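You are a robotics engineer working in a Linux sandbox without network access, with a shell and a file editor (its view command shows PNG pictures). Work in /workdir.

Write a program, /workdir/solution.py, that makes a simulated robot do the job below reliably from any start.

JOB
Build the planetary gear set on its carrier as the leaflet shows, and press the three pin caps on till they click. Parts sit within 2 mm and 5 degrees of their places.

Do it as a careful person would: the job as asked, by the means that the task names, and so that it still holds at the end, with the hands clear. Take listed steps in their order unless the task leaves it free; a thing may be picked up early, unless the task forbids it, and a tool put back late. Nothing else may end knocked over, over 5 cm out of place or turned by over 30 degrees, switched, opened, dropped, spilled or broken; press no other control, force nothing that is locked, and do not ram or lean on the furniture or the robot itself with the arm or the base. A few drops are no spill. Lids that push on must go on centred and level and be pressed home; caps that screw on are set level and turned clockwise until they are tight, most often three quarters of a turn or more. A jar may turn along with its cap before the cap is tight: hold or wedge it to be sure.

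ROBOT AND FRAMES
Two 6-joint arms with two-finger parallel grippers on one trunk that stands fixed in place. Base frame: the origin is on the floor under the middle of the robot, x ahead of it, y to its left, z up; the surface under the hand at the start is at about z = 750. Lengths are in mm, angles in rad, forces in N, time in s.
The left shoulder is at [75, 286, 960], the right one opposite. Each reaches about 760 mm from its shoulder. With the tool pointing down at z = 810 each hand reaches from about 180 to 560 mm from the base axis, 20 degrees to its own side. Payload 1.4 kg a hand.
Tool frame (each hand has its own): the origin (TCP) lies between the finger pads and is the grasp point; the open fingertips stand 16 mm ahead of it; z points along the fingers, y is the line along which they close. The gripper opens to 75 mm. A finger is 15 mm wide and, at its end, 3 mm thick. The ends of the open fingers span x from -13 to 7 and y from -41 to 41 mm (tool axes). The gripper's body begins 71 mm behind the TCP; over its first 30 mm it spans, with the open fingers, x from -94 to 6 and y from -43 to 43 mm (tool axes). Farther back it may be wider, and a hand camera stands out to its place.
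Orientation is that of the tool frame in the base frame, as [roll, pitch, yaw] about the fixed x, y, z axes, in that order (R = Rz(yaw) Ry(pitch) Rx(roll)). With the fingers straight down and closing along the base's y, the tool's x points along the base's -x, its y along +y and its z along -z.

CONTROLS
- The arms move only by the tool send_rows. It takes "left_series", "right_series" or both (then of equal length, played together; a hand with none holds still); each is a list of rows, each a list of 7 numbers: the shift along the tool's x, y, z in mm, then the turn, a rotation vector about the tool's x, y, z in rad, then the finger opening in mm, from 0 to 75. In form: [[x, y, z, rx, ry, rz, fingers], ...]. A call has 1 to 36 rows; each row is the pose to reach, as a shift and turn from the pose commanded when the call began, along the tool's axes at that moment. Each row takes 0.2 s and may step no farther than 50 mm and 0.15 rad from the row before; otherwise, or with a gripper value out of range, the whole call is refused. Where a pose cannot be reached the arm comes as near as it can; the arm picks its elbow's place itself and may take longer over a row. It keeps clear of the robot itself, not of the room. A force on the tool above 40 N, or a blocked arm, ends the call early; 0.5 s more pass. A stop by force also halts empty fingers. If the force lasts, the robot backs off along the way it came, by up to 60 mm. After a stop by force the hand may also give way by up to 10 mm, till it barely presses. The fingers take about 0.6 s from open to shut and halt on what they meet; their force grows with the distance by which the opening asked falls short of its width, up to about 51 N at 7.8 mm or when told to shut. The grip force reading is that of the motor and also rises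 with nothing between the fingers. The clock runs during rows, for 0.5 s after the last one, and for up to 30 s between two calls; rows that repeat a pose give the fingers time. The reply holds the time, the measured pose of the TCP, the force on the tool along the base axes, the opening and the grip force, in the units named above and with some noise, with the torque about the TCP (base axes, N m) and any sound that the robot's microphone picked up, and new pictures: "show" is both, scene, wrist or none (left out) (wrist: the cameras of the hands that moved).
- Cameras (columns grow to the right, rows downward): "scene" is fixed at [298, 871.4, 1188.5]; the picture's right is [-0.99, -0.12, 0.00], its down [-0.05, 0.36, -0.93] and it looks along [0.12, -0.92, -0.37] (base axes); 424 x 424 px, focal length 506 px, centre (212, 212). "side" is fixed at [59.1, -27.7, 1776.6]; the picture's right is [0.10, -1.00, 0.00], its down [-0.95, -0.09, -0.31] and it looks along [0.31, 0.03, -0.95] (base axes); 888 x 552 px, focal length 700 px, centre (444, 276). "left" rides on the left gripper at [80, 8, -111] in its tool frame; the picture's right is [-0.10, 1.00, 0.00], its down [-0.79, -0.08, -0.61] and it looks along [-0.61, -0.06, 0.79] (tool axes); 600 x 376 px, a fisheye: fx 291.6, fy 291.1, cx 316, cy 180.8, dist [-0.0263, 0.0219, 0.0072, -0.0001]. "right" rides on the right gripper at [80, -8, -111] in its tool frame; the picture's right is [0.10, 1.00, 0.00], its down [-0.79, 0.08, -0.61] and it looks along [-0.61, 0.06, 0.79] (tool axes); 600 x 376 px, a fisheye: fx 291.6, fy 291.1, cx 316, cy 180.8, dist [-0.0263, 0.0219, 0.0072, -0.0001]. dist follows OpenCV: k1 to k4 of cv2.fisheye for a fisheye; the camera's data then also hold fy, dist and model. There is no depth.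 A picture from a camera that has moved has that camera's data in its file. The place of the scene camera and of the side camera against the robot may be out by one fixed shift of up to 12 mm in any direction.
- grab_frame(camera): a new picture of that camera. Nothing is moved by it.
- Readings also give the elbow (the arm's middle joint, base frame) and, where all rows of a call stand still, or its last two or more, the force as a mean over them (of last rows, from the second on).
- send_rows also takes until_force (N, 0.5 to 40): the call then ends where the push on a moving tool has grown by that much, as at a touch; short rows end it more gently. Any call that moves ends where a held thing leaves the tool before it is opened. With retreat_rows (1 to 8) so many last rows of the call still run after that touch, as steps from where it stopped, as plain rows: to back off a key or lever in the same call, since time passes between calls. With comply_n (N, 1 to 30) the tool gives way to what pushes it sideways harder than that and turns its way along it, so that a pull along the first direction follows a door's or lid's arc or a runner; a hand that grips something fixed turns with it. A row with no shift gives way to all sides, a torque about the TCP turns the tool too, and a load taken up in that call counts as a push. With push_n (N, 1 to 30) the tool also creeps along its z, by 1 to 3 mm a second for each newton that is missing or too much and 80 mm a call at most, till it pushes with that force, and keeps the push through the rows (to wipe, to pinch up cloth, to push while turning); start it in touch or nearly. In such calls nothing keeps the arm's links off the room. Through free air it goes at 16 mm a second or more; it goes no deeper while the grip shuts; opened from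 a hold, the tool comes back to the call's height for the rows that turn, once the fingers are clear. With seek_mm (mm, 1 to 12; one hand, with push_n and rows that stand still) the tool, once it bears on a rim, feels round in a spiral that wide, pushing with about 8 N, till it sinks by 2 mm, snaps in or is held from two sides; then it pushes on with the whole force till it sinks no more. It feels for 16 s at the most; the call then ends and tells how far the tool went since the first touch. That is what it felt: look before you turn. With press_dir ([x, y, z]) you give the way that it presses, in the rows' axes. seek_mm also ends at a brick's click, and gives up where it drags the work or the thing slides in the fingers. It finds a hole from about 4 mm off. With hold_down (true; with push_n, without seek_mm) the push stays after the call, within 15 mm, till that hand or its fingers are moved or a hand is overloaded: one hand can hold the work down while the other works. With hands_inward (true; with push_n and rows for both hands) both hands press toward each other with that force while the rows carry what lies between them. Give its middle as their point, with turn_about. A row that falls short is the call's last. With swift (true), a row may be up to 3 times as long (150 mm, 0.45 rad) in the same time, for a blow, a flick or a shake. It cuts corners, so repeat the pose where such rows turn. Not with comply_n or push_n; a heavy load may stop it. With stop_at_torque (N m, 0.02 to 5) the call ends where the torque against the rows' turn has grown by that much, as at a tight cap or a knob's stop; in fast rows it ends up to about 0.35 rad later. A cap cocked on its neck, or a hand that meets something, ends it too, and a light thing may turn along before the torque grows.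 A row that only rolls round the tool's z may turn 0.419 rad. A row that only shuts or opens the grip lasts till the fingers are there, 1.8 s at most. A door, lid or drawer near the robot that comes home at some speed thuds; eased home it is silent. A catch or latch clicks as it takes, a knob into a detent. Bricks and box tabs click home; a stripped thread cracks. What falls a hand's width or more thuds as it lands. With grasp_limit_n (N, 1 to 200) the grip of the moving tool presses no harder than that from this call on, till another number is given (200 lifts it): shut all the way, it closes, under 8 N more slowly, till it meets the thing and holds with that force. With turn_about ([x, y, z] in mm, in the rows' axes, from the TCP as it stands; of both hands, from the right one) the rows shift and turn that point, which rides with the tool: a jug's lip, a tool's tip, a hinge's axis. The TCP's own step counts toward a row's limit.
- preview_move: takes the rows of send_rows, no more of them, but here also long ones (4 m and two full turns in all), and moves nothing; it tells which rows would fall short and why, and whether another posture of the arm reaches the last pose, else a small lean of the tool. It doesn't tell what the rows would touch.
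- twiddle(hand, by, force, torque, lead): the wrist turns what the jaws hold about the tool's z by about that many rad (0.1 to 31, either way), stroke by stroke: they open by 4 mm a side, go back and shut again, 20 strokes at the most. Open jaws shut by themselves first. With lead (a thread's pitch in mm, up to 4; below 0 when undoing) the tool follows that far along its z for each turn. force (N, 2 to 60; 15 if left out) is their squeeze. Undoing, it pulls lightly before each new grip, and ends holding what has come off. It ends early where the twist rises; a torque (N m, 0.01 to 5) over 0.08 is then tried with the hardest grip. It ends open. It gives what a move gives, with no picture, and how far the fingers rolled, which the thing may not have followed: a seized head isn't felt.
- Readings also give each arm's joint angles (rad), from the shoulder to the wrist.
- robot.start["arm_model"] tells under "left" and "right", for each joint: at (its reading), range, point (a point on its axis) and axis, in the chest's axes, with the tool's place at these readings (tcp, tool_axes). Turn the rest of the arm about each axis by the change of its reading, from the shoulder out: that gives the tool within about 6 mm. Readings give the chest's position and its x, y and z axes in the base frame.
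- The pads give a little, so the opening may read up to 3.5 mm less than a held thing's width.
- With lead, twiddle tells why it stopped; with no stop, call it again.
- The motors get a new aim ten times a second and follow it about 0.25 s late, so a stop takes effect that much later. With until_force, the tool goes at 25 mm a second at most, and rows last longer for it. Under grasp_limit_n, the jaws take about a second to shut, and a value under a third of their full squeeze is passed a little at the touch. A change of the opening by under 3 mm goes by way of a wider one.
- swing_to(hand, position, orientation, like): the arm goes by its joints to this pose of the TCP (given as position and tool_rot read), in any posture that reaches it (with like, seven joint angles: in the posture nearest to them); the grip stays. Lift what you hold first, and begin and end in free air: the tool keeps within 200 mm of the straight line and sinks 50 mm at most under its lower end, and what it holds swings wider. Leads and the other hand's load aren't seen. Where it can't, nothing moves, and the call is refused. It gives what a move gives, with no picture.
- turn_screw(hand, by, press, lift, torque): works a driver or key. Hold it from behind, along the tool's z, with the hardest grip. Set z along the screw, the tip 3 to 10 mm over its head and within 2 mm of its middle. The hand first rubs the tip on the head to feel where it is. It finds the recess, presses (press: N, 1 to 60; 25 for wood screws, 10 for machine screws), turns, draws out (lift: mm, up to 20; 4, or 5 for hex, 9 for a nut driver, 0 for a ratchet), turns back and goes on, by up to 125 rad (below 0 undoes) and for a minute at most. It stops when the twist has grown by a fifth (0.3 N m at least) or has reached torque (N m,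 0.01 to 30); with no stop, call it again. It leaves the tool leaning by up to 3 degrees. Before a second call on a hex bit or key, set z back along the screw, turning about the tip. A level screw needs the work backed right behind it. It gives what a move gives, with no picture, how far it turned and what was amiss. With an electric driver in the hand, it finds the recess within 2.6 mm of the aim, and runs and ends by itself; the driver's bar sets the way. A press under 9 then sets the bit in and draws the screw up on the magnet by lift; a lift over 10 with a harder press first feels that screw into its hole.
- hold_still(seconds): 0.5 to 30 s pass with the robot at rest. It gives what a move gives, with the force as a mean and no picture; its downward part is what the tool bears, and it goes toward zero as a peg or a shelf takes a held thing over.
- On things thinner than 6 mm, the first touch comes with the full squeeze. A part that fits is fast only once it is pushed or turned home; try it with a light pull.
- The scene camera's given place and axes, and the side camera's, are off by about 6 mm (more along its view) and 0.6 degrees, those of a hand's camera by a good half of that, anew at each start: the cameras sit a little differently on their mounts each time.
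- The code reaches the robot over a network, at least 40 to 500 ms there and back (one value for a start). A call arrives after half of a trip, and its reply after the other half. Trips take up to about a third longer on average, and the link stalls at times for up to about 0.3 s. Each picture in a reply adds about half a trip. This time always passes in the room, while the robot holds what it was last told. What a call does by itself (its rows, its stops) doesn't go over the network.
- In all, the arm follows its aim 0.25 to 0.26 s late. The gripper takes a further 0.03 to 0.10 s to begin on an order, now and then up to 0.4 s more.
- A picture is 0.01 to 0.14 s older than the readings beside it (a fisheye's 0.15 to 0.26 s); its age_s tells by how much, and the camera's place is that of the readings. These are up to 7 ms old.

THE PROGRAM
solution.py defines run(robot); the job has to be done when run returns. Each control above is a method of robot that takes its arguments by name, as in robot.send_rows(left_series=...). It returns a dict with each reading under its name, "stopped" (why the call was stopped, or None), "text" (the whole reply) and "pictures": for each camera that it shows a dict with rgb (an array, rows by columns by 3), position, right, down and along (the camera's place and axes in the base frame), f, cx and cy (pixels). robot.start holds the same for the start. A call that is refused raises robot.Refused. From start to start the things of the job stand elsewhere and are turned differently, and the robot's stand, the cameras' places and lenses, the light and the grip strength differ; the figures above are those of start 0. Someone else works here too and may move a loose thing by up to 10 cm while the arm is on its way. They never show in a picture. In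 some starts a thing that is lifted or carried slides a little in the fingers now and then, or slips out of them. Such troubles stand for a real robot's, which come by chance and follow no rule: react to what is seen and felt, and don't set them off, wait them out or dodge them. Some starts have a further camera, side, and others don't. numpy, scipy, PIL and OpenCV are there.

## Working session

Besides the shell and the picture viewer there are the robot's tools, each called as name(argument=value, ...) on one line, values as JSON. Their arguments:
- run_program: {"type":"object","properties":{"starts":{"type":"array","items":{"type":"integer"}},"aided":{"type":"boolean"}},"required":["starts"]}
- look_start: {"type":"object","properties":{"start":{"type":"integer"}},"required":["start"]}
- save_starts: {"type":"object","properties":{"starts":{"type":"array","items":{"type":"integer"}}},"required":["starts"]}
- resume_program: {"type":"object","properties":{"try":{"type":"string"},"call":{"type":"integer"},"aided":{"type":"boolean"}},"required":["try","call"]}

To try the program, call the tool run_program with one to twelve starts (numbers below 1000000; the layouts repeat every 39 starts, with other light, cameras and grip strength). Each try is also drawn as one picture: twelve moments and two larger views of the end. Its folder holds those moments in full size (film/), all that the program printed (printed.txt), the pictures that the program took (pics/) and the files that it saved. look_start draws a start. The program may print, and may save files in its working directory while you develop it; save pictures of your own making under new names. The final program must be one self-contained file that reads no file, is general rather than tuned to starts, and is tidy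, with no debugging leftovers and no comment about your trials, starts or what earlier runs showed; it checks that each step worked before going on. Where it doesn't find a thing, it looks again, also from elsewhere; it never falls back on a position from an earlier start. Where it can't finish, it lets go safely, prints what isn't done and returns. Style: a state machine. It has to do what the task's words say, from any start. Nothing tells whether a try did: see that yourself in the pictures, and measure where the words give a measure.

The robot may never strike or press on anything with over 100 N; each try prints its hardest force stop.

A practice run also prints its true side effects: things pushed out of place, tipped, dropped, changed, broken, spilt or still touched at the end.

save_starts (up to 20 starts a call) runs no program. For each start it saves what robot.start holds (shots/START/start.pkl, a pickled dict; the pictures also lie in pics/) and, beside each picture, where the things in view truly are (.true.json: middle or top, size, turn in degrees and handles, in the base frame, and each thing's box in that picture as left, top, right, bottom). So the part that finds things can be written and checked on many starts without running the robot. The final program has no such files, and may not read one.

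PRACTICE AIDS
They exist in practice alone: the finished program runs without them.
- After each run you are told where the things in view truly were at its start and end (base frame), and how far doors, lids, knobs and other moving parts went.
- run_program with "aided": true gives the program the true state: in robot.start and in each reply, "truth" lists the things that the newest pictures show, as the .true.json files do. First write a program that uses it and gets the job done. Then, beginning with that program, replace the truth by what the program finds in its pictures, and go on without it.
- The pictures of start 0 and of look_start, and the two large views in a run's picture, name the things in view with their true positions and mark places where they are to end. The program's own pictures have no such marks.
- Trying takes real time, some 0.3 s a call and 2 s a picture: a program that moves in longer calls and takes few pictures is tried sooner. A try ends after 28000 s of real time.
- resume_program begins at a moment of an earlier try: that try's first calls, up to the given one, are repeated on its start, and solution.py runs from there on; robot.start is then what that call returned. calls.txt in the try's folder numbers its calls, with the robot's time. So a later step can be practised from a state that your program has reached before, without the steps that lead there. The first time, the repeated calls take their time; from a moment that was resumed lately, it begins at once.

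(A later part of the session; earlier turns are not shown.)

```bash
cd /workdir; wc -l src/*; cat build.sh; cat src/10_base.py src/20_shapes.py
```

```text
  162 src/10_base.py
  164 src/20_shapes.py
  329 src/30_view.py
  187 src/40_world.py
  215 src/50_arm.py
  158 src/55_scout.py
  130 src/60_plan.py
  242 src/70_handle.py
  215 src/80_job.py
   51 src/debug.py
 1853 total
#!/bin/bash
# build.sh [experiment.py]
cd /workdir; cat src/[0-9]*.py > core.py
if [ -n "$1" ]; then cat core.py src/debug.py "$@" > solution.py; else cp core.py solution.py; fi
python3 -c "import ast;ast.parse(open('/workdir/solution.py').read())"
"""Build the planetary gear set on its carrier and press the three pin caps home.

The hand cameras find the parts and, as a by-product, calibrate the arms. Every part
is picked, measured in the fingers, lined up with the carrier in the same picture,
lowered by touch and checked. Lengths are in mm, angles in rad, forces in N.
"""
from dataclasses import dataclass, field, replace
from itertools import islice, product

import cv2
import numpy as np
from scipy.spatial.transform import Rotation

HANDS = ("left", "right")
TABLE = 750.0
UP = np.array([0.0, 0.0, 1.0])
DEG = np.pi / 180
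FULL_OPEN = 75.0
SAFE_HEIGHT = 872.0                         # of the empty tool while it travels
FINGERTIP = np.array([7.0, 0.0, 16.0])      # the fingers' leading corner, tool frame
STAND_FRONT, STAND_TOP = 165.0, 864.0       # the slab that the arms stand on, with a margin
EASY_ELBOW, STRAIGHTEST_ELBOW = 0.9, 0.55   # a stretched arm is hard to steer


# ---------------------------------------------------------------- rigid motions

def frame(axes=np.eye(3), at=(0, 0, 0)):
    pose = np.eye(4)
    pose[:3, :3], pose[:3, 3] = axes, at
    return pose


def spin(vector):
    return cv2.Rodrigues(np.asarray(vector, float))[0]


def upright(at, yaw=0.0):
    return frame(spin(yaw * UP), at)


def inverse(pose):
    return frame(pose[:3, :3].T, -pose[:3, :3].T @ pose[:3, 3])


def carry(pose, points):
    return np.asarray(points, float) @ pose[:3, :3].T + pose[:3, 3]


def nudged(pose, change):
    """The pose shifted by change[:3] and turned on the spot by change[3:], in outer axes."""
    return frame(spin(change[3:]) @ pose[:3, :3], pose[:3, 3] + change[:3])


def shifted(pose, offset):
    return frame(pose[:3, :3], pose[:3, 3] + offset)


def raised(pose, height):
    return shifted(pose, height * UP)


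def change_to(goal, pose):
    """The change that nudges pose onto goal."""
    turn = Rotation.from_matrix(goal[:3, :3] @ pose[:3, :3].T).as_rotvec()
    return np.r_[goal[:3, 3] - pose[:3, 3], turn]


def stride(goal, pose, pace):
    """How many rows it takes from a pose to goal."""
    change = change_to(goal, pose)
    return max(length(change[:3]) / pace, length(change[3:]) / 0.1)


def straight(start, goal, pace):
    """The rows' poses from start to goal."""
    count = int(stride(goal, start, pace)) + 1
    return [nudged(start, change_to(goal, start) * k / count) for k in range(1, count + 1)]


def lever(offsets):
    """How points at these offsets from a pose's origin move with a change of the pose."""
    offsets = np.atleast_2d(offsets)
    turning = np.cross(np.eye(3), offsets[:, None]).transpose(0, 2, 1)
    return np.concatenate([np.broadcast_to(np.eye(3), turning.shape), turning], 2)


def tool_axes(heading, lean):
    """Fingers down and closing level, their tips leaning towards the heading."""
    return spin(heading * UP) @ spin([0, -lean, 0]) @ np.diag([-1.0, 1, -1])


def yaw_of(pose):
    return np.arctan2(pose[1, 0] - pose[0, 1], pose[0, 0] + pose[1, 1])


def turn_from_upright(axis):
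    return unit(np.cross(UP, axis)) * np.arccos(np.clip(axis[2], -1, 1))


def wrapped(angle, period=2 * np.pi):
    return (angle + period / 2) % period - period / 2


def polar(radius, angle, z=0.0):
    return np.stack(np.broadcast_arrays(radius * np.cos(angle), radius * np.sin(angle), z), -1)


def length(vectors):
    return np.sqrt(np.einsum("...i,...i", vectors, vectors))


def unit(vectors):
    return vectors / (length(vectors)[..., None] + 1e-12)


class Chain:
    """An arm's kinematics as its motors read them."""
    JOINTS = [0, 1, 3, 4, 5, 6]

    def __init__(self, start, hand):
        model = start["arm_model"][hand]
        chest = np.round(start["chest position"], -1)
        self.axes = unit(np.array(model["axis"], float)[self.JOINTS])
        self.points = np.array(model["point"])[self.JOINTS] + chest
        self.home = np.array(model["at"])[self.JOINTS]
        self.limits = np.array(model["range"])[self.JOINTS]
        axes = Rotation.from_matrix(np.array(model["tool_axes"]).T).as_matrix()
        self.tool = frame(axes, model["tcp"] + chest)
        self.base = self.points[0]

    def forward(self, angles):
        """The tool's pose and the matrix of its changes with the joint angles."""
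        pose, axes, points = np.eye(4), [], []
        for axis, point, turn in zip(self.axes, self.points, angles - self.home):
            axes.append(pose[:3, :3] @ axis)
            points.append(carry(pose, point))
            turned = spin(axis * turn)
            pose = pose @ frame(turned, point - turned @ point)
        pose = pose @ self.tool
        return pose, np.vstack([np.cross(axes, pose[:3, 3] - points).T, np.transpose(axes)])

    def solve(self, goal, guess=None):
        """Joint angles for a tool pose, or None if there are none."""
        if guess is None:
            out = carry(goal, [-44, 0, -240]) - self.base
            bearing, heading = np.arctan2(out[1], out[0]), np.arctan2(goal[1, 1], goal[0, 1]) - np.pi / 2
            guess = [-bearing, 0.5, 1.6, 0.8, np.pi / 2, wrapped(heading - bearing)]
        angles = np.array(guess, float)
        for _ in range(16):
            pose, slopes = self.forward(angles)
            step = np.linalg.solve(slopes, change_to(goal, pose))
            angles += step / max(1.0, np.abs(step).max() / 0.4)
            if np.abs(step).max() < 1e-4:
                return wrapped(angles)
            angles[2] = max(angles[2], 0.1)
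        return None

    def slack(self, angles):
        """How far the joints are from their limits and the elbow from straight."""
        if angles is None:
            return -1.0
        return min((angles - self.limits[:, 0]).min(), (self.limits[:, 1] - angles).min(), angles[2] - STRAIGHTEST_ELBOW)


# ---------------------------------------------------------------- the parts

@dataclass(frozen=True)
class Edge:
    """A visible edge of a round feature, in the frame of its part (origin mid-underside).

    With a top it is the outline of a wall from z to top, otherwise a rim at z, of which
    only the near (half = 1) or the far half (-1) may show. The picture gets darker (-1)
    or brighter (1) going outwards over it, or either (0).
    """
    radius: float
    z: float
    outwards: int = 0
    half: int = 0
    top: float = None
    at: tuple = (0.0, 0.0)
    arm_end: bool = False   # only the half away from the part's axis exists

    def moved(self, offset):
        return replace(self, z=self.z + offset[2], top=self.top and self.top + offset[2],
                       at=tuple(self.at + np.asarray(offset[:2])))

    def trace(self, eye):
        """Points along the edge as seen from eye, with its outward normals and tangents."""
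        towards = np.arctan2(eye[1] - self.at[1], eye[0] - self.at[0])
        if self.top is None:
            count = int(np.clip(4 * self.radius, 20, 160))
            angles = (np.arange(count) + 0.5) * 2 * np.pi / count
            angles = towards + angles[self.half * np.cos(angles) >= 0.15 * abs(self.half)]
            if self.arm_end:
                angles = angles[polar(1, angles)[:, :2] @ self.at > 0]
            heights, tangents = self.z, polar(1, angles + np.pi / 2)
        else:
            count = int((self.top - self.z) / 2) + 1
            aside = np.arccos(min(1.0, self.radius / length(eye[:2] - self.at)))
            angles = np.repeat([towards - aside, towards + aside], count)
            heights, tangents = np.tile(np.linspace(self.z, self.top, count), 2), np.tile(UP, (2 * count, 1))
        return polar(self.radius, angles, heights) + [*self.at, 0], polar(1, angles), tangents


@dataclass(frozen=True)
class Solid:
    """An upright cylinder or tube that hides what lies behind it and is in the fingers' way."""
    radius: float
    z: float
    top: float
    inner: float = -np.inf
    at: tuple = (0.0, 0.0)

    def moved(self, offset):
        return replace(self, z=self.z + offset[2], top=self.top + offset[2], at=tuple(self.at + np.asarray(offset[:2])))

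    def hides(self, points, eye):
        """Which points it hides from eye; those on its own surface get no margin."""
        sight, centre = eye - points, self.at - points[:, :2]
        margin = np.where(length(centre) > self.radius + 1.5, 1.0, -1.0)
        enter, leave = ((z - points[:, 2]) / sight[:, 2] for z in (self.z - margin, self.top + margin))
        enter = np.maximum(enter, 0)
        closest = np.clip((centre * sight[:, :2]).sum(1) / (sight[:, :2] ** 2).sum(1), enter, leave)
        near, *ends = (length(centre - along[:, None] * sight[:, :2]) for along in (closest, enter, leave))
        return (points[:, 2] < self.top - 0.6) & (near < self.radius + margin) & (np.maximum(*ends) > self.inner)

    def clearance(self, points):
        distance = length(points[:, :2] - self.at)
        return np.maximum(np.maximum(distance - self.radius, self.inner - distance), points[:, 2] - self.top).min()


@dataclass(frozen=True)
class Hold:
    """How a part is gripped."""
    width: float
    tips: float             # height of the fingertips over the part's underside
    tilt: float             # degrees by which it is rocked where it does not go in
    twist: float = 0.0      # and turned to and fro
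    aside: float = 0.0      # distance of the grip from the part's axis
    weight: float = 0.0     # where that is enough to make the hand sink

    @property
    def sag(self):
        return 3.0 * self.weight


@dataclass(frozen=True)
class Kind:
    name: str
    count: int
    radius: float
    height: float
    edges: tuple
    solids: tuple = ()
    hold: Hold = None

    @property
    def core(self):
        """The shape without the carrier's and the ring's rims, which are easily taken for each other."""
        return replace(self, edges=tuple(edge for edge in self.edges if edge.radius < 50))


def at_pins(*features, reach=1.0):
    return tuple(f.moved(pin * reach) for pin in PINS for f in features)


PINS = polar(33.0, np.arange(3) * 2 * np.pi / 3)
DISC_HEIGHT = 30.0          # of the carrier's face, the origin of its frame, over the table
PIN_TOP, POST_TOP = 35.0, 26.0

CARRIER = Kind("carrier", 1, 58, PIN_TOP,
               (Edge(58.1, 0, -1), Edge(10.9, 1.7), Edge(6, 4, top=23), Edge(6, 24.6, half=1), Edge(4.6, POST_TOP))
               + at_pins(Edge(4.9, 2, top=20), Edge(4.9, 0, 1, 1), Edge(4, 24.5, top=32), Edge(4, 33.8, half=1),
                         Edge(2.8, PIN_TOP)),
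               (Solid(58, -30, -1), Solid(6, 0, POST_TOP))
               + at_pins(Solid(4.9, 0, 22), Solid(4, 22, PIN_TOP)))
WASHER = Kind("washer", 3, 12, 2, (Edge(12, 2), Edge(5.1, 2)), (Solid(12, 0, 0.8),), Hold(24, 0, 9))
BEARING = Kind("bearing", 3, 8, 20, (Edge(8, 20, -1), Edge(5, 19.8, 1), Edge(7.6, 1, 0, 1), Edge(7.7, 2, top=17)),
               (Solid(8, 0, 20),), Hold(16, 7, 5))
SUN = Kind("sun", 1, 20, 46, (Edge(10.9, 46), Edge(6.3, 46, 1), Edge(10.9, 22, top=44), Edge(10.9, 20, 0, 1)),
           (Solid(19.5, 0, 20), Solid(11, 20, 46)), Hold(22, 28, 4))
PLANET = Kind("planet", 3, 16.5, 20, (Edge(8.15, 19.6, 1),), (Solid(16.5, 0, 20),), Hold(32.5, 7, 3, 6))
RING = Kind("ring", 1, 57, 19, (Edge(57, 19, -1),), (Solid(57, 0, 19, 46),), Hold(10, 5, 1.5, 4, 52, 4))
SPIDER = Kind("spider", 1, 44, 16,
              (Edge(16.9, 16, -1), Edge(12.2, 16, 1)) + at_pins(Edge(3.9, 4, 1), Edge(10.9, 4, -1, arm_end=True)),
              (Solid(17, 0, 16),) + at_pins(Solid(11, 0, 4)) + at_pins(Solid(11, 0, 4), reach=0.65), Hold(34, 6, 3, 2))
CAP = Kind("cap", 3, 8, 11, (Edge(8.1, 11, 0, -1), Edge(7.9, 1.2, 0, 1), Edge(8, 1.5, top=9.5)), (Solid(8, 0, 11),), Hold(16, 3, 4))
KINDS = (CARRIER, RING, SPIDER, SUN, PLANET, WASHER, BEARING, CAP)


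@dataclass(frozen=True)
class Step:
    """One part's place on the carrier, and the height at which it first meets something there."""
    kind: Kind
    seat: tuple
    entry: float


def on_pins(kind, z, entry):
    return tuple(Step(kind, tuple(pin + z * UP), entry) for pin in PINS)


LEAFLET = (*on_pins(WASHER, 0, PIN_TOP), *on_pins(BEARING, 2, PIN_TOP), Step(SUN, (0, 0, 2), POST_TOP),
           *on_pins(PLANET, 2, PIN_TOP), Step(RING, (0, 0, 0), 22), Step(SPIDER, (0, 0, 22.5), 48),
           *on_pins(CAP, 26.5, PIN_TOP))

# One finger's corners and the stretches of its outline; y counts outwards from its pad.
FINGER = np.array([[7, 0, 16], [7, 3, 16], [-7, 0, 16], [-7, 3, 16], [6, 7.5, -7], [-23, 7.5, -7], [-23, 0, -7],
                   [6, 26, -48], [-50, 26, -45], [6, 27, -66], [6, 0, -66], [-50, 0, -45], [-55, 0, -66]], float)
FINGER_OUTLINE = (([7, 2.9, 14.5], [6.3, 6.55, -4], 14), ([5.9, 9.35, -11], [5.5, 18.6, -35], 6),
                  ([-6.8, 0, 14.5], [-28.5, 0, -14], 14), ([7, 0.4, 16], [7, 2.3, 16], 4))


def finger_points(points, opening, side):
    return (np.asarray(points) + [0, opening / 2, 0]) * [1, side, 1]


def hand_points(opening):
    """Points on the fingers, the gripper's body and its camera, in the tool frame."""
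    finger = []
    for z in (16, 11, 6, 1, -4, -9, -15, -22, -30, -39, -48, -58):
        back, thick = np.interp(z, [-66, -45, -14, 16], [-55, -50, -28, -7]), np.interp(z, [-48, -35, -4, 16], [26, 19, 6.5, 3])
        finger += [(x, y, z) for x in np.linspace(back, 7, int((7 - back) / 6) + 1) for y in (0, thick)]
    body = [(x, y, -70) for x in np.linspace(-94, 6, 6) for y in np.linspace(-50, 50, 6)]
    camera = [(x, y, z) for x in (40, 68, 94) for y in (-22, 0, 22) for z in (-99, -126)]
    return np.vstack([finger_points(finger, opening, -1), finger_points(finger, opening, 1), body, camera])
```

```bash
cd /workdir; cat src/30_view.py src/40_world.py
```

```text
# ---------------------------------------------------------------- pictures

FINE = (2.5, 2, 1.5, 1.5)
COARSE = (12, 10, 8, 6, 4, *FINE)


def sample(image, pixels):
    flat = np.asarray(pixels, np.float32).reshape(-1, 2)
    padded = np.pad(flat, ((0, -len(flat) % 512 + 512), (0, 0))).reshape(-1, 512, 2)
    values = cv2.remap(image, padded, None, cv2.INTER_LINEAR)
    return values.reshape(-1, *image.shape[2:])[:len(flat)].reshape(np.shape(pixels)[:-1] + image.shape[2:])


def past_stand(points, eye):
    """Which points eye sees past the front edge of the robot's stand."""
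    share = np.minimum(1, (STAND_TOP - points[..., 2]) / (eye[2] - points[..., 2]))
    return points[..., 0] + share * (eye[0] - points[..., 0]) > STAND_FRONT


class View:
    """A hand camera's picture, with the best estimate of where the tool was."""

    def __init__(self, picture, tool, mount, opening):
        self.lens, self.tool, self.mount, self.opening = picture, tool, mount, opening
        self.rgb = picture["rgb"].astype(np.float32)
        self.clear = self._clear_pixels()

    @property
    def camera(self):
        return self.tool @ self.mount

    @property
    def eye(self):
        return self.camera[:3, 3]

    def project(self, points):
        local, lens = carry(inverse(self.camera), points), self.lens
        off_axis = length(local[..., :2]) + 1e-9
        angle = np.arctan2(off_axis, local[..., 2])
        bent = angle * np.polyval([*lens["dist"][::-1], 1], angle ** 2)
        return local[..., :2] * (bent / off_axis)[..., None] * [lens["f"], lens["fy"]] + [lens["cx"], lens["cy"]]

    def _clear_pixels(self):
        """1 where the picture shows the room rather than the gripper or the lens's rim."""
        clear = np.zeros(self.rgb.shape[:2], np.uint8)
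        cv2.circle(clear, (int(self.lens["cx"]), int(self.lens["cy"])), 292, 1, -1)
        clear[:2], clear[:, :2], clear[:, -2:], clear[262:] = 0, 0, 0, 0
        for side in (-1, 1):
            corners = self.project(carry(self.tool, finger_points(FINGER, self.opening, side)))
            for piece in (corners[:7], corners[4:]):
                cv2.fillConvexPoly(clear, cv2.convexHull(np.round(piece).astype(np.int32)), 0)
        return cv2.erode(clear, np.ones((5, 5), np.uint8)).astype(np.float32)

    def shows(self, points):
        return (sample(self.clear, self.project(points)) > 0.99) & past_stand(points, self.eye)

    def cues(self):
        """Per pixel: how unlike the green mat, how bright (log) and how orange it is."""
        smooth = cv2.GaussianBlur(self.rgb, (0, 0), 0.9)
        red, green, blue = np.moveaxis(smooth, 2, 0)
        mat = (self.clear > 0) & (green > 1.08 * np.maximum(red, blue) + 1)
        if mat.sum() > 500:
            smooth = smooth * np.float32([40, 58, 45] / np.median(smooth[mat], 0))
        red, green, blue = np.moveaxis(smooth, 2, 0)
        light = smooth.mean(2) + 8
        foreign = np.clip(1.15 - (green - np.maximum(red, blue)) / light / 0.2, 0, 1)
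        orange = np.clip((np.minimum(red, 1.5 * green) - blue) / (light + 12) / 0.45, 0, 1) * (red > 0.95 * green)
        return np.dstack([foreign, np.log(light / 56), orange, np.ones_like(light)]) * self.clear[..., None]

    def contrast(self, pixels, normals, outwards, offsets):
        """The strength of the edge across each normal, at these offsets along it (half a pixel apart)."""
        offsets = np.r_[offsets[0] - 1, offsets[0] - 0.5, offsets, offsets[-1] + 0.5, offsets[-1] + 1]
        line = pixels[:, None] + offsets[:, None] * normals[:, None]
        along = normals[:, None, ::-1] * [1, -1]
        profile = sum(sample(self.rgb, line + k * along) for k in (-0.8, 0, 0.8)) / 3
        slope = profile[:, 4:] + profile[:, 3:-1] - profile[:, 1:-3] - profile[:, :-4]
        strength = length(slope) * (slope.sum(2) * outwards[:, None] >= 0)
        return strength / (profile.mean((1, 2))[:, None] + 40)


@dataclass
class Fit:
    pose: np.ndarray
    support: float          # share of the edge points in view that lie on an edge of the picture
    seen: float             # share of the edge points that are in view

    def good(self, support=0.5, seen=0.3):
        return self.support >= support and self.seen >= seen


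def trace_edges(view, edges, solids, pose, blockers=()):
    """The points of the edges that the view should show, in the part's frame."""
    eye = carry(inverse(pose), view.eye)
    traced = [edge.trace(eye) for edge in edges]
    points, normals, tangents = (np.vstack(column) for column in zip(*traced))
    outwards = np.concatenate([np.full(len(t[0]), edge.outwards) for edge, t in zip(edges, traced)])
    shown = view.shows(carry(pose, points))
    for owner, bodies in ((pose, solids), *blockers):
        relative = inverse(owner) @ pose
        for solid in bodies:
            shown &= ~solid.hides(carry(relative, points), carry(relative, eye))
    return points[shown], normals[shown], tangents[shown], outwards[shown], shown.mean()


def edge_pixels(view, pose, points, normals, tangents):
    pixels = view.project(carry(pose, points))
    across = unit(view.project(carry(pose, points + 0.1 * tangents)) - pixels)[:, ::-1] * [1, -1]
    out = view.project(carry(pose, points + 0.1 * normals)) - pixels
    return pixels, across * np.where((across * out).sum(1) < 0, -1, 1)[:, None]


def pixel_slopes(view, pose, points, across):
    """How far the points move across their edges with a change of the pose."""
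    world = carry(pose, points)
    moves = view.project(world[:, None] + 0.01 * np.eye(3)) - view.project(world)[:, None]
    return np.einsum("nip,np,nij->nj", moves * 100, across, lever(world - pose[:3, 3]))


def align(view, trace, pose, spread, reach, widths=FINE):
    """Fit traced edges to the picture, starting from a pose that is right to within spread.

    A search of all shifts of up to reach pixels comes first, then rounds of robust least
    squares, in which each point looks for its edge within these widths.
    """
    change, stiffness, fresh = np.zeros(6), np.diag(1 / np.square(spread)), True
    for width in (reach, *widths):
        current = nudged(pose, change)
        points, normals, tangents, outwards, seen = trace(current)
        if len(points) < 6:
            return Fit(pose, 0.0, seen)
        pixels, across = edge_pixels(view, current, points, normals, tangents)
        offsets = np.arange(-2 * np.ceil(width) - 1, 2 * np.ceil(width) + 2) / 2
        strength = view.contrast(pixels, across, outwards, offsets)
        index = np.arange(len(points))
        if fresh:
            fresh = False
            shifts = np.stack(np.meshgrid(offsets[1::2], offsets[1::2]), -1).reshape(-1, 2)
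            shifts = shifts[length(shifts) <= reach]
            votes = np.sqrt(strength)[index, np.round(2 * (shifts @ across.T - offsets[0])).astype(int)].mean(1)
            miss = across @ shifts[np.argmax(votes * (1 - 0.1 * (length(shifts) / reach) ** 2))]
            weight = np.ones(len(points))
        else:
            peak = 1 + np.argmax((strength * np.exp(-0.5 * (offsets / width) ** 2))[:, 1:-1], 1)
            before, best, after = (strength[index, peak + k] for k in (-1, 0, 1))
            miss = offsets[peak] + np.clip((after - before) / (4 * (2 * best - before - after) + 1e-6), -0.5, 0.5)
            found = (best >= np.maximum(before, after)) & (best > 0.2)
            weight = found * np.minimum(1, best / 0.6) / (1 + (3 * miss / width) ** 2)
        slopes = pixel_slopes(view, current, points, across)
        weighted = slopes.T * weight * min(4, 120 / len(points))
        change = change + np.linalg.solve(weighted @ slopes + stiffness, weighted @ miss - stiffness @ change)
    return Fit(nudged(pose, change), float(np.mean(found & (np.abs(miss) < 0.8))), seen)


def fit_shape(view, shape, pose, spread, reach, blockers=(), widths=FINE):
    return align(view, lambda at: trace_edges(view, shape.edges, shape.solids, at, blockers), pose, spread, reach, widths)


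def fit_fingers(view):
    """Where the fingers really are, as a pose of the tool."""
    lines = [np.linspace(*finger_points([a, b], view.opening, side), count)
             for side in (-1, 1) for a, b, count in FINGER_OUTLINE]
    tangents = np.vstack([np.gradient(line, axis=0) for line in lines])
    traced = np.vstack(lines), tangents, unit(tangents), np.zeros(len(tangents)), 1.0
    starts = [shifted(view.tool, depth * view.camera[:3, 2]) for depth in range(-15, 16, 3)]
    fits = [align(view, lambda at: traced, start, spread_of(5, 5, 0.05 * DEG, 0.05 * DEG), 14) for start in starts]
    return max(fits, key=lambda fit: fit.support)


def spread_of(shift, height, tilt, yaw):
    return np.array([shift, shift, height, tilt, tilt, yaw])


class TopView:
    """A view's cues as maps of level planes, one cell to a square millimetre."""
    FOREIGN, LIGHT, ORANGE = range(3)

    def __init__(self, view, middle, half_width):
        self.view, self.cues, self.planes = view, view.cues(), {}
        steps = np.arange(4 * (half_width // 2) + 1.0) - half_width
        self.cells = np.stack(np.meshgrid(middle[0] + steps, middle[1] + steps, indexing="ij"), -1)
        self.steep = length(self.cells - view.eye[:2]) < 1.5 * (view.eye[2] - TABLE)

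    def would_show(self, part):
        rim = carry(part.pose, polar(part.kind.radius + 8, np.arange(8) * np.pi / 4, [[0], [part.kind.height]]))
        return bool(self.view.shows(rim).all() and length(part.place - self.view.eye[:2]) < 1.1 * (self.view.eye[2] - TABLE))

    def plane(self, height):
        if height not in self.planes:
            points = np.dstack([self.cells, np.full(self.steep.shape, TABLE + height)])
            coarse = self.view.project(points[::4, ::4]).astype(np.float32)
            cues = cv2.remap(self.cues, sample(coarse, (self.cells - self.cells[0, 0])[..., ::-1] / 4), None, cv2.INTER_LINEAR)
            self.planes[height] = cues * past_stand(points, self.view.eye)[..., None]
        return self.planes[height]

    def mean(self, cue, height, inner, outer, share=0.75):
        """A cue's mean over a ring round each cell; NaN where too little of the ring is in view."""
        steps = np.arange(-np.ceil(outer), np.ceil(outer) + 1)
        distance = np.hypot(steps[:, None], steps)
        ring = np.float32((distance >= inner) & (distance <= outer))
        total, shown = cv2.split(cv2.filter2D(self.plane(height)[..., [cue, 3]].copy(), -1, ring / ring.sum(),
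                                              borderType=cv2.BORDER_CONSTANT))
        return np.where(shown > share, total / np.maximum(shown, share), np.nan)

    def likeness(self, kind):
        """Per cell, the tests that a part of this kind standing there passes with values above 0."""
        def body(*ring):
            return (self.mean(self.FOREIGN, *ring) - 0.65) / 0.3

        def mat(*ring):
            return (0.55 - self.mean(self.FOREIGN, *ring, share=0.4)) / 0.4

        def light(*ring):
            return self.mean(self.LIGHT, *ring)

        def orange(*ring):
            return self.mean(self.ORANGE, *ring)

        def steel(*ring):
            return np.minimum((light(*ring) - 0.3) / 0.3, (0.4 - orange(*ring)) / 0.2)

        if kind is CARRIER:
            return body(30, 45, 55), mat(0, 84, 92), light(30, 45, 55) - light(30, 61, 65) - 0.1, orange(8, 62, 72) * 20 - 0.3
        if kind is RING:
            return steel(19, 51, 56), mat(10, 5, 30), mat(10, 68, 74), light(19, 51, 56) - light(19, 38, 45)
        if kind is SPIDER:
            arms = self.mean(self.FOREIGN, 4, 24, 38)
            return steel(16, 13, 16), light(16, 13, 16) - light(16, 0, 9) - 0.3, mat(2, 48, 54), 1 - abs(arms - 0.45) / 0.25
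        if kind is SUN:
            return body(20, 0, 17), body(3, 0, 17), body(46, 0, 10), mat(10, 28, 33), (-0.2 - light(20, 0, 17)) / 0.5
        if kind is PLANET:
            return steel(20, 9, 12.5), body(3, 9, 12.5), mat(10, 24, 28), light(20, 9, 12.5) - light(20, 0, 6) - 0.3
        if kind is WASHER:
            return (orange(2, 0, 12) - 0.25) / 0.5, (0.2 - orange(2, 15, 19)) / 0.2, mat(2, 17, 24)
        if kind is BEARING:
            return steel(20, 5.5, 7.5), body(10, 0, 6), mat(10, 14, 18), light(20, 5.5, 7.5) - light(20, 0, 3.5) - 0.2
        hole = np.maximum(*(light(z, 5.5, 7.5) - light(z, 0, 3.5) for z in (11, 17)))
        return (body(10, 0, 6), body(2, 0, 6), mat(5, 12, 15), (0.3 - hole) / 0.2, (1.1 - light(11, 0, 6)) / 0.5,
                (0.15 - orange(10, 0, 6)) / 0.1)

    def candidates(self, kind):
        """The likeliest places of a kind, each with the margin of its weakest test."""
        tests = np.minimum(np.nan_to_num(self.likeness(kind), nan=-1), 1.5)
        score = np.where((tests.min(0) > 0) & self.steep, tests.min(0) + tests.mean(0), 0)
        for _ in range(kind.count + 3):
            cell = np.unravel_index(score.argmax(), score.shape)
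            if score[cell] <= 0:
                return
            yield self.cells[cell], tests.min(0)[cell]
            score[length(self.cells - self.cells[cell]) < kind.radius + 6] = 0


def rest_height(kind):
    return TABLE + DISC_HEIGHT * (kind is CARRIER)


def locate(view, kind, pose, reach):
    """Fit a part near the given upright pose, finding the turn of arms or pins as well."""
    spread = spread_of(8, length(pose[:3, 3] - view.eye) / 100, 0.7 * DEG, 4 * DEG)
    if kind is CARRIER:
        spread = spread_of(15, 15, 4 * DEG, 4 * DEG)
        pose = fit_shape(view, replace(kind, edges=kind.edges[:1], solids=()), pose, spread, reach, widths=COARSE).pose
    elif kind is SPIDER:
        pose = fit_shape(view, replace(kind, edges=kind.edges[:2], solids=()), pose, spread, reach).pose
    else:
        return fit_shape(view, kind, pose, spread, reach)
    return fit_shape(view, kind, best_turn(view, kind, pose, 60), spread, 2)


def locate_washer(view, orange, pose, reach):
    """Fit a washer, which may lie aslant, starting from the outline of its patch of colour."""
    sight = view.eye - pose[:3, 3]
    axes = np.linalg.svd(sight[None])[2][1:]
    pixels = view.project(pose[:3, 3] + (np.dstack(np.mgrid[-80:81, -80:81])[..., ::-1] / 4) @ axes)
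    outline = max(cv2.findContours(np.uint8(sample(orange, pixels) > 0.6), cv2.RETR_EXTERNAL, cv2.CHAIN_APPROX_NONE)[0],
                  key=len, default=[])
    flat = fit_shape(view, WASHER, pose, spread_of(8, length(sight) / 50, 8 * DEG, DEG), reach)
    if flat.support > 0.65 or len(outline) < 100:
        return flat
    middle, (narrow, wide), angle = cv2.fitEllipse(outline)
    local = (outline[:, 0] - middle) @ spin(angle * DEG * UP)[:2, :2]
    miss = (1 - 1 / length(local / [narrow / 2, wide / 2])) * length(local) / 4
    centre = pose[:3, 3] + (np.array(middle) - 80) / 4 @ axes
    if not 90 < wide < 112 or narrow > 0.8 * wide or not view.shows(centre + polar(15, np.arange(8) * np.pi / 4)[:, :2] @ axes).all():
        return flat
    slant = np.arccos(np.clip((narrow - 8) / (wide - 4), 0, 1))
    axis = unit(sight) * np.cos(slant) + polar(np.sin(slant), angle * DEG)[:2] @ axes
    axis = max(axis, 2 * (axis @ unit(sight)) * unit(sight) - axis, key=lambda axis: axis[2])
    return Fit(frame(spin(turn_from_upright(axis)), centre - axis), float(np.mean(np.abs(miss) < 0.5)), 1.0)


def best_turn(view, shape, pose, degrees, blockers=()):
    """The pose turned about its axis, by so many degrees at most, to where the edges are strongest."""
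    turns = [pose @ upright([0, 0, 0], yaw) for yaw in np.arange(-degrees, degrees + 1, 1.5) * DEG]
    return max(turns, key=lambda turned: edge_strength(view, shape, turned, blockers))


def edge_strength(view, shape, pose, blockers):
    points, normals, tangents, outwards, _ = trace_edges(view, shape.edges, shape.solids, pose, blockers)
    if not len(points):
        return 0.0
    pixels, across = edge_pixels(view, pose, points, normals, tangents)
    return np.sqrt(view.contrast(pixels, across, outwards, np.array([-0.5, 0, 0.5])).max(1)).mean()


def covers(shape, pose, point, eye):
    """Whether a part takes up the spot of the picture where a point is seen."""
    beyond = point + (point - eye) * (point[2] - TABLE + 3) / (eye[2] - point[2])
    beyond, eye = carry(inverse(pose), [beyond, eye])
    return any(solid.hides(beyond[None], eye)[0] for solid in shape.solids)


def detect(top, kinds, known=()):
    """The parts on the table that a top view shows, as (kind, fit) pairs; known are (shape, pose) pairs."""
    found, taken, view, eye = [], list(known), top.view, top.view.eye
    for kind in kinds:
        for place, margin in top.candidates(kind):
            pose = upright([*place, rest_height(kind)])
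            if any(covers(*other, pose[:3, 3] + 0.7 * kind.height * UP, eye) for other in taken):
                continue
            reach = np.ceil(1 + 1500 / length(pose[:3, 3] - eye))
            fit = locate_washer(view, top.cues[..., top.ORANGE], pose, reach) if kind is WASHER else locate(view, kind, pose, reach)
            if kind is CAP:     # dark and in its own shadow, it shows better as a blot than by its edges
                fit.support = (fit.support + min(margin, 1)) / 2 - 0.05
            if fit.good(0.45 if len(kind.edges) > 2 or kind is PLANET else 0.55, 0.5):
                found.append((kind, fit))
                taken.append((kind, fit.pose))
    return found


# ---------------------------------------------------------------- map and calibration

@dataclass(eq=False)
class Part:
    kind: Kind
    pose: np.ndarray
    belief: float = 0.0     # rises with each sighting, falls when its place is seen empty
    present: bool = True
    trusted: bool = False   # whether the calibration may rest on it
    handed: bool = False    # whether it has been set down on its way
    shape: Kind = None      # its kind's, together with what has been built onto it
    normals: list = field(default_factory=list)     # pairs of axes that look alike from where it was seen

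    def __post_init__(self):
        self.shape = self.kind

    def build_on(self, step):
        self.shape = replace(self.shape, edges=self.shape.edges + tuple(e.moved(step.seat) for e in step.kind.edges),
                             solids=self.shape.solids + tuple(s.moved(step.seat) for s in step.kind.solids))

    @property
    def place(self):
        return self.pose[:2, 3]

    @property
    def slant(self):
        """The turn out of the level that agrees best with the last sightings."""
        pairs = np.array(self.normals[-4:] or [(UP, UP)])
        options = pairs.reshape(-1, 3)
        misses = length(options[:, None, None] - pairs).min(2).sum(1) + 0.15 * length(options - UP)
        return turn_from_upright(options[misses.argmin()])

    @property
    def aslant(self):
        return length(self.slant) > 15 * DEG

    @property
    def perched(self):
        """Whether it lies on or against something."""
        return self.aslant or self.pose[2, 3] > TABLE + 4


@dataclass(eq=False)
class Shot:
    """One picture's lines of sight to points of parts."""
    hand: str
    reading: np.ndarray
    effects: np.ndarray     # of the arm's errors on the tool's pose
    drift: np.ndarray = field(default_factory=lambda: np.zeros(6))
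    sights: list = field(default_factory=list)


class Mat:
    """Where the table has been seen bare. Anything else is taken to be the higher the wider it is."""
    CELL = 2.0
    CORNER = np.array([120.0, -560.0])
    CELLS = np.dstack([CORNER + CELL * np.dstack(np.mgrid[:340, :560]), np.full((340, 560), TABLE)])

    def __init__(self):
        self.bare = self.weight = self.room = self.depth = np.zeros(self.CELLS.shape[:2], np.float32)

    def note(self, view, cues):
        """Average a view in; near and new ones count the most."""
        foreign, _, _, clear = cv2.split(cv2.remap(cues, view.project(self.CELLS).astype(np.float32), None, cv2.INTER_LINEAR))
        distance = length(self.CELLS - view.eye)
        shown = (clear > 0.99) & past_stand(self.CELLS, view.eye) & (distance < min(380.0, 2 * (view.eye[2] - TABLE)))
        weight = shown * (250 / distance) ** 4
        share = weight / (self.weight + weight + 1e-9)
        self.bare = np.float32(self.bare + share * ((foreign < 0.42) - self.bare))
        self.weight = np.minimum(self.weight + weight, 3.0)

    def vacate(self, part):
        self.bare = np.maximum(self.bare, length(self.CELLS[..., :2] - part.place) < part.kind.radius + 3)

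    def refresh(self, parts):
        """Work out the distances to and into what is neither bare mat nor one of these parts."""
        known = np.uint8(self.bare > 0.3)
        for part in parts:
            row, column = np.round((part.place - self.CORNER) / self.CELL).astype(int)
            cv2.circle(known, (int(column), int(row)), int((part.kind.radius + 5) / self.CELL), 1, -1)
        known = cv2.morphologyEx(known, cv2.MORPH_CLOSE, np.ones((3, 3), np.uint8))
        self.room, self.depth = (self.CELL * cv2.distanceTransform(mask, cv2.DIST_L2, 3) for mask in (known, 1 - known))

    def at(self, layer, points):
        return sample(layer, (points[..., 1::-1] - self.CORNER[::-1]) / self.CELL)

    def clearance(self, points):
        above = points[:, 2] - TABLE - 12 - 1.4 * np.minimum(self.at(self.depth, points), 60)
        return np.maximum(self.at(self.room, points) + 3 - self.at(self.depth, points), above).min()


class World:
    """The parts' places and the arms' errors, adjusted together to agree with all pictures.

    An arm's errors are offsets of its joints, its base and its tool. What these leave
    unexplained in a picture (play, sag) is that picture's drift.
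    """
    ERROR_SPREAD = np.r_[np.array([1.5, 1.5, 1.5, 2, 2, 3]) * DEG,
                         spread_of(2, 2, 0.3 * DEG, 0.1 * DEG), spread_of(1.5, 1.5, 0.4 * DEG, 0.4 * DEG)]
    DRIFT_SPREAD = spread_of(1.4, 1.3, 0.35 * DEG, 0.2 * DEG)
    SIGHT_SPREAD = 0.0016

    def __init__(self):
        self.errors = {hand: np.zeros(len(self.ERROR_SPREAD)) for hand in HANDS}
        self.mounts, self.parts, self.shots, self.mat = {}, [], [], Mat()
        self.failures = []      # places and headings at which the hand has failed in this step

    def standing(self):
        return [part for part in self.parts if part.present]

    def of_kind(self, kind):
        return sorted((p for p in self.parts if p.kind is kind and p.present), key=lambda p: -p.belief)

    def tool_pose(self, shot):
        return nudged(shot.reading, shot.effects @ self.errors[shot.hand] + shot.drift)

    def add_sight(self, shot, view, part, pose):
        """Note that the shot shows the part at this pose."""
        if part.kind is CARRIER:
            points = np.vstack([polar(58, np.arange(6) * np.pi / 3), PINS + PIN_TOP * UP])
        else:
            points = np.array([part.kind.height * UP])
        if part.kind is SPIDER or part.kind is CARRIER:
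            turn = yaw_of(part.pose) - yaw_of(pose)
            pose = pose @ upright([0, 0, 0], turn - wrapped(turn, 2 * np.pi / 3))
        if part.kind is WASHER:
            sight, axis = unit(view.eye - pose[:3, 3]), pose[:3, 2]
            part.normals.append((axis, 2 * (axis @ sight) * sight - axis))
        rays = unit(carry(inverse(view.camera) @ pose, points))
        shot.sights += [(part, point, ray) for point, ray in zip(points, rays)]

    def turn(self, part, angle):
        """Note that a part has been turned; earlier sightings stay with the points that they were of."""
        part.pose = part.pose @ upright([0, 0, 0], angle)
        for shot in self.shots:
            shot.sights = [(owner, point @ spin(angle * UP) if owner is part else point, ray) for owner, point, ray in shot.sights]

    def adjust(self, rounds=2):
        """Least squares over all shots, with each shot's drift eliminated on the way."""
        parts = [part for part in self.parts if part.trusted]
        shots = [shot for shot in self.shots if any(part.trusted for part, _, _ in shot.sights)]
        size = len(self.ERROR_SPREAD)
        spread = np.concatenate([self.ERROR_SPREAD] * 2 + [[100, 100, 6 if p.kind is WASHER else 0.01, 1] for p in parts])
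        rests = [rest_height(p.kind) + p.aslant * p.kind.radius * np.sin(length(p.slant)) for p in parts]
        for _ in range(rounds):
            normal = np.diag(spread ** -2.0)
            offsets = [[0, 0, part.pose[2, 3] - rest, 0] for part, rest in zip(parts, rests)]
            pull = -normal @ np.concatenate([self.errors[hand] for hand in HANDS] + offsets)
            drifts = []
            for shot in shots:
                miss, by_drift, by_rest = self._misses(shot, parts, len(spread))
                inner = np.linalg.inv(by_drift.T @ by_drift + np.diag(self.DRIFT_SPREAD ** -2.0))
                link, own = by_drift.T @ by_rest, -by_drift.T @ miss - shot.drift / self.DRIFT_SPREAD ** 2
                normal += by_rest.T @ by_rest - link.T @ inner @ link
                pull += -by_rest.T @ miss - link.T @ inner @ own
                drifts.append((inner @ own, inner @ link))
            step = np.linalg.solve(normal, pull)
            for shot, (own, link) in zip(shots, drifts):
                shot.drift = shot.drift + own - link @ step
            for index, hand in enumerate(HANDS):
                self.errors[hand] = self.errors[hand] + step[index * size:(index + 1) * size]
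            for part, (x, y, z, yaw) in zip(parts, step[2 * size:].reshape(-1, 4)):
                part.pose = nudged(part.pose, np.array([x, y, z, 0, 0, yaw]))

    def _misses(self, shot, parts, unknowns):
        """By how much the shot's lines of sight miss their points, and the slopes of that."""
        tool, size = self.tool_pose(shot), len(self.ERROR_SPREAD)
        camera = tool @ self.mounts[shot.hand]
        owners, points, rays = zip(*(sight for sight in shot.sights if sight[0].trusted))
        origins = np.array([part.pose[:3, 3] for part in owners])
        points = np.array([carry(part.pose, point) for part, point in zip(owners, points)])
        rays, offsets = np.array(rays) @ camera[:3, :3].T, points - camera[:3, 3]
        across = (np.eye(3) - rays[:, :, None] * rays[:, None]) / (length(offsets) * self.SIGHT_SPREAD)[:, None, None]
        miss = np.einsum("nij,nj->ni", across, offsets)
        if shot.drift.any():
            trust = 1 / np.sqrt(1 + (length(miss) / 3) ** 2)
            across, miss = across * trust[:, None, None], miss * trust[:, None]
        by_drift = -(across @ lever(points - tool[:3, 3])).reshape(-1, 6)
        by_rest = np.zeros((len(by_drift), unknowns))
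        first = HANDS.index(shot.hand) * size
        by_rest[:, first:first + size] = by_drift @ shot.effects
        for row, (part, slopes) in enumerate(zip(owners, across @ lever(points - origins))):
            first = 2 * size + 4 * parts.index(part)
            by_rest[3 * row:3 * row + 3, first:first + 4] = slopes[:, [0, 1, 2, 5]]
        return miss.ravel(), by_drift, by_rest
```

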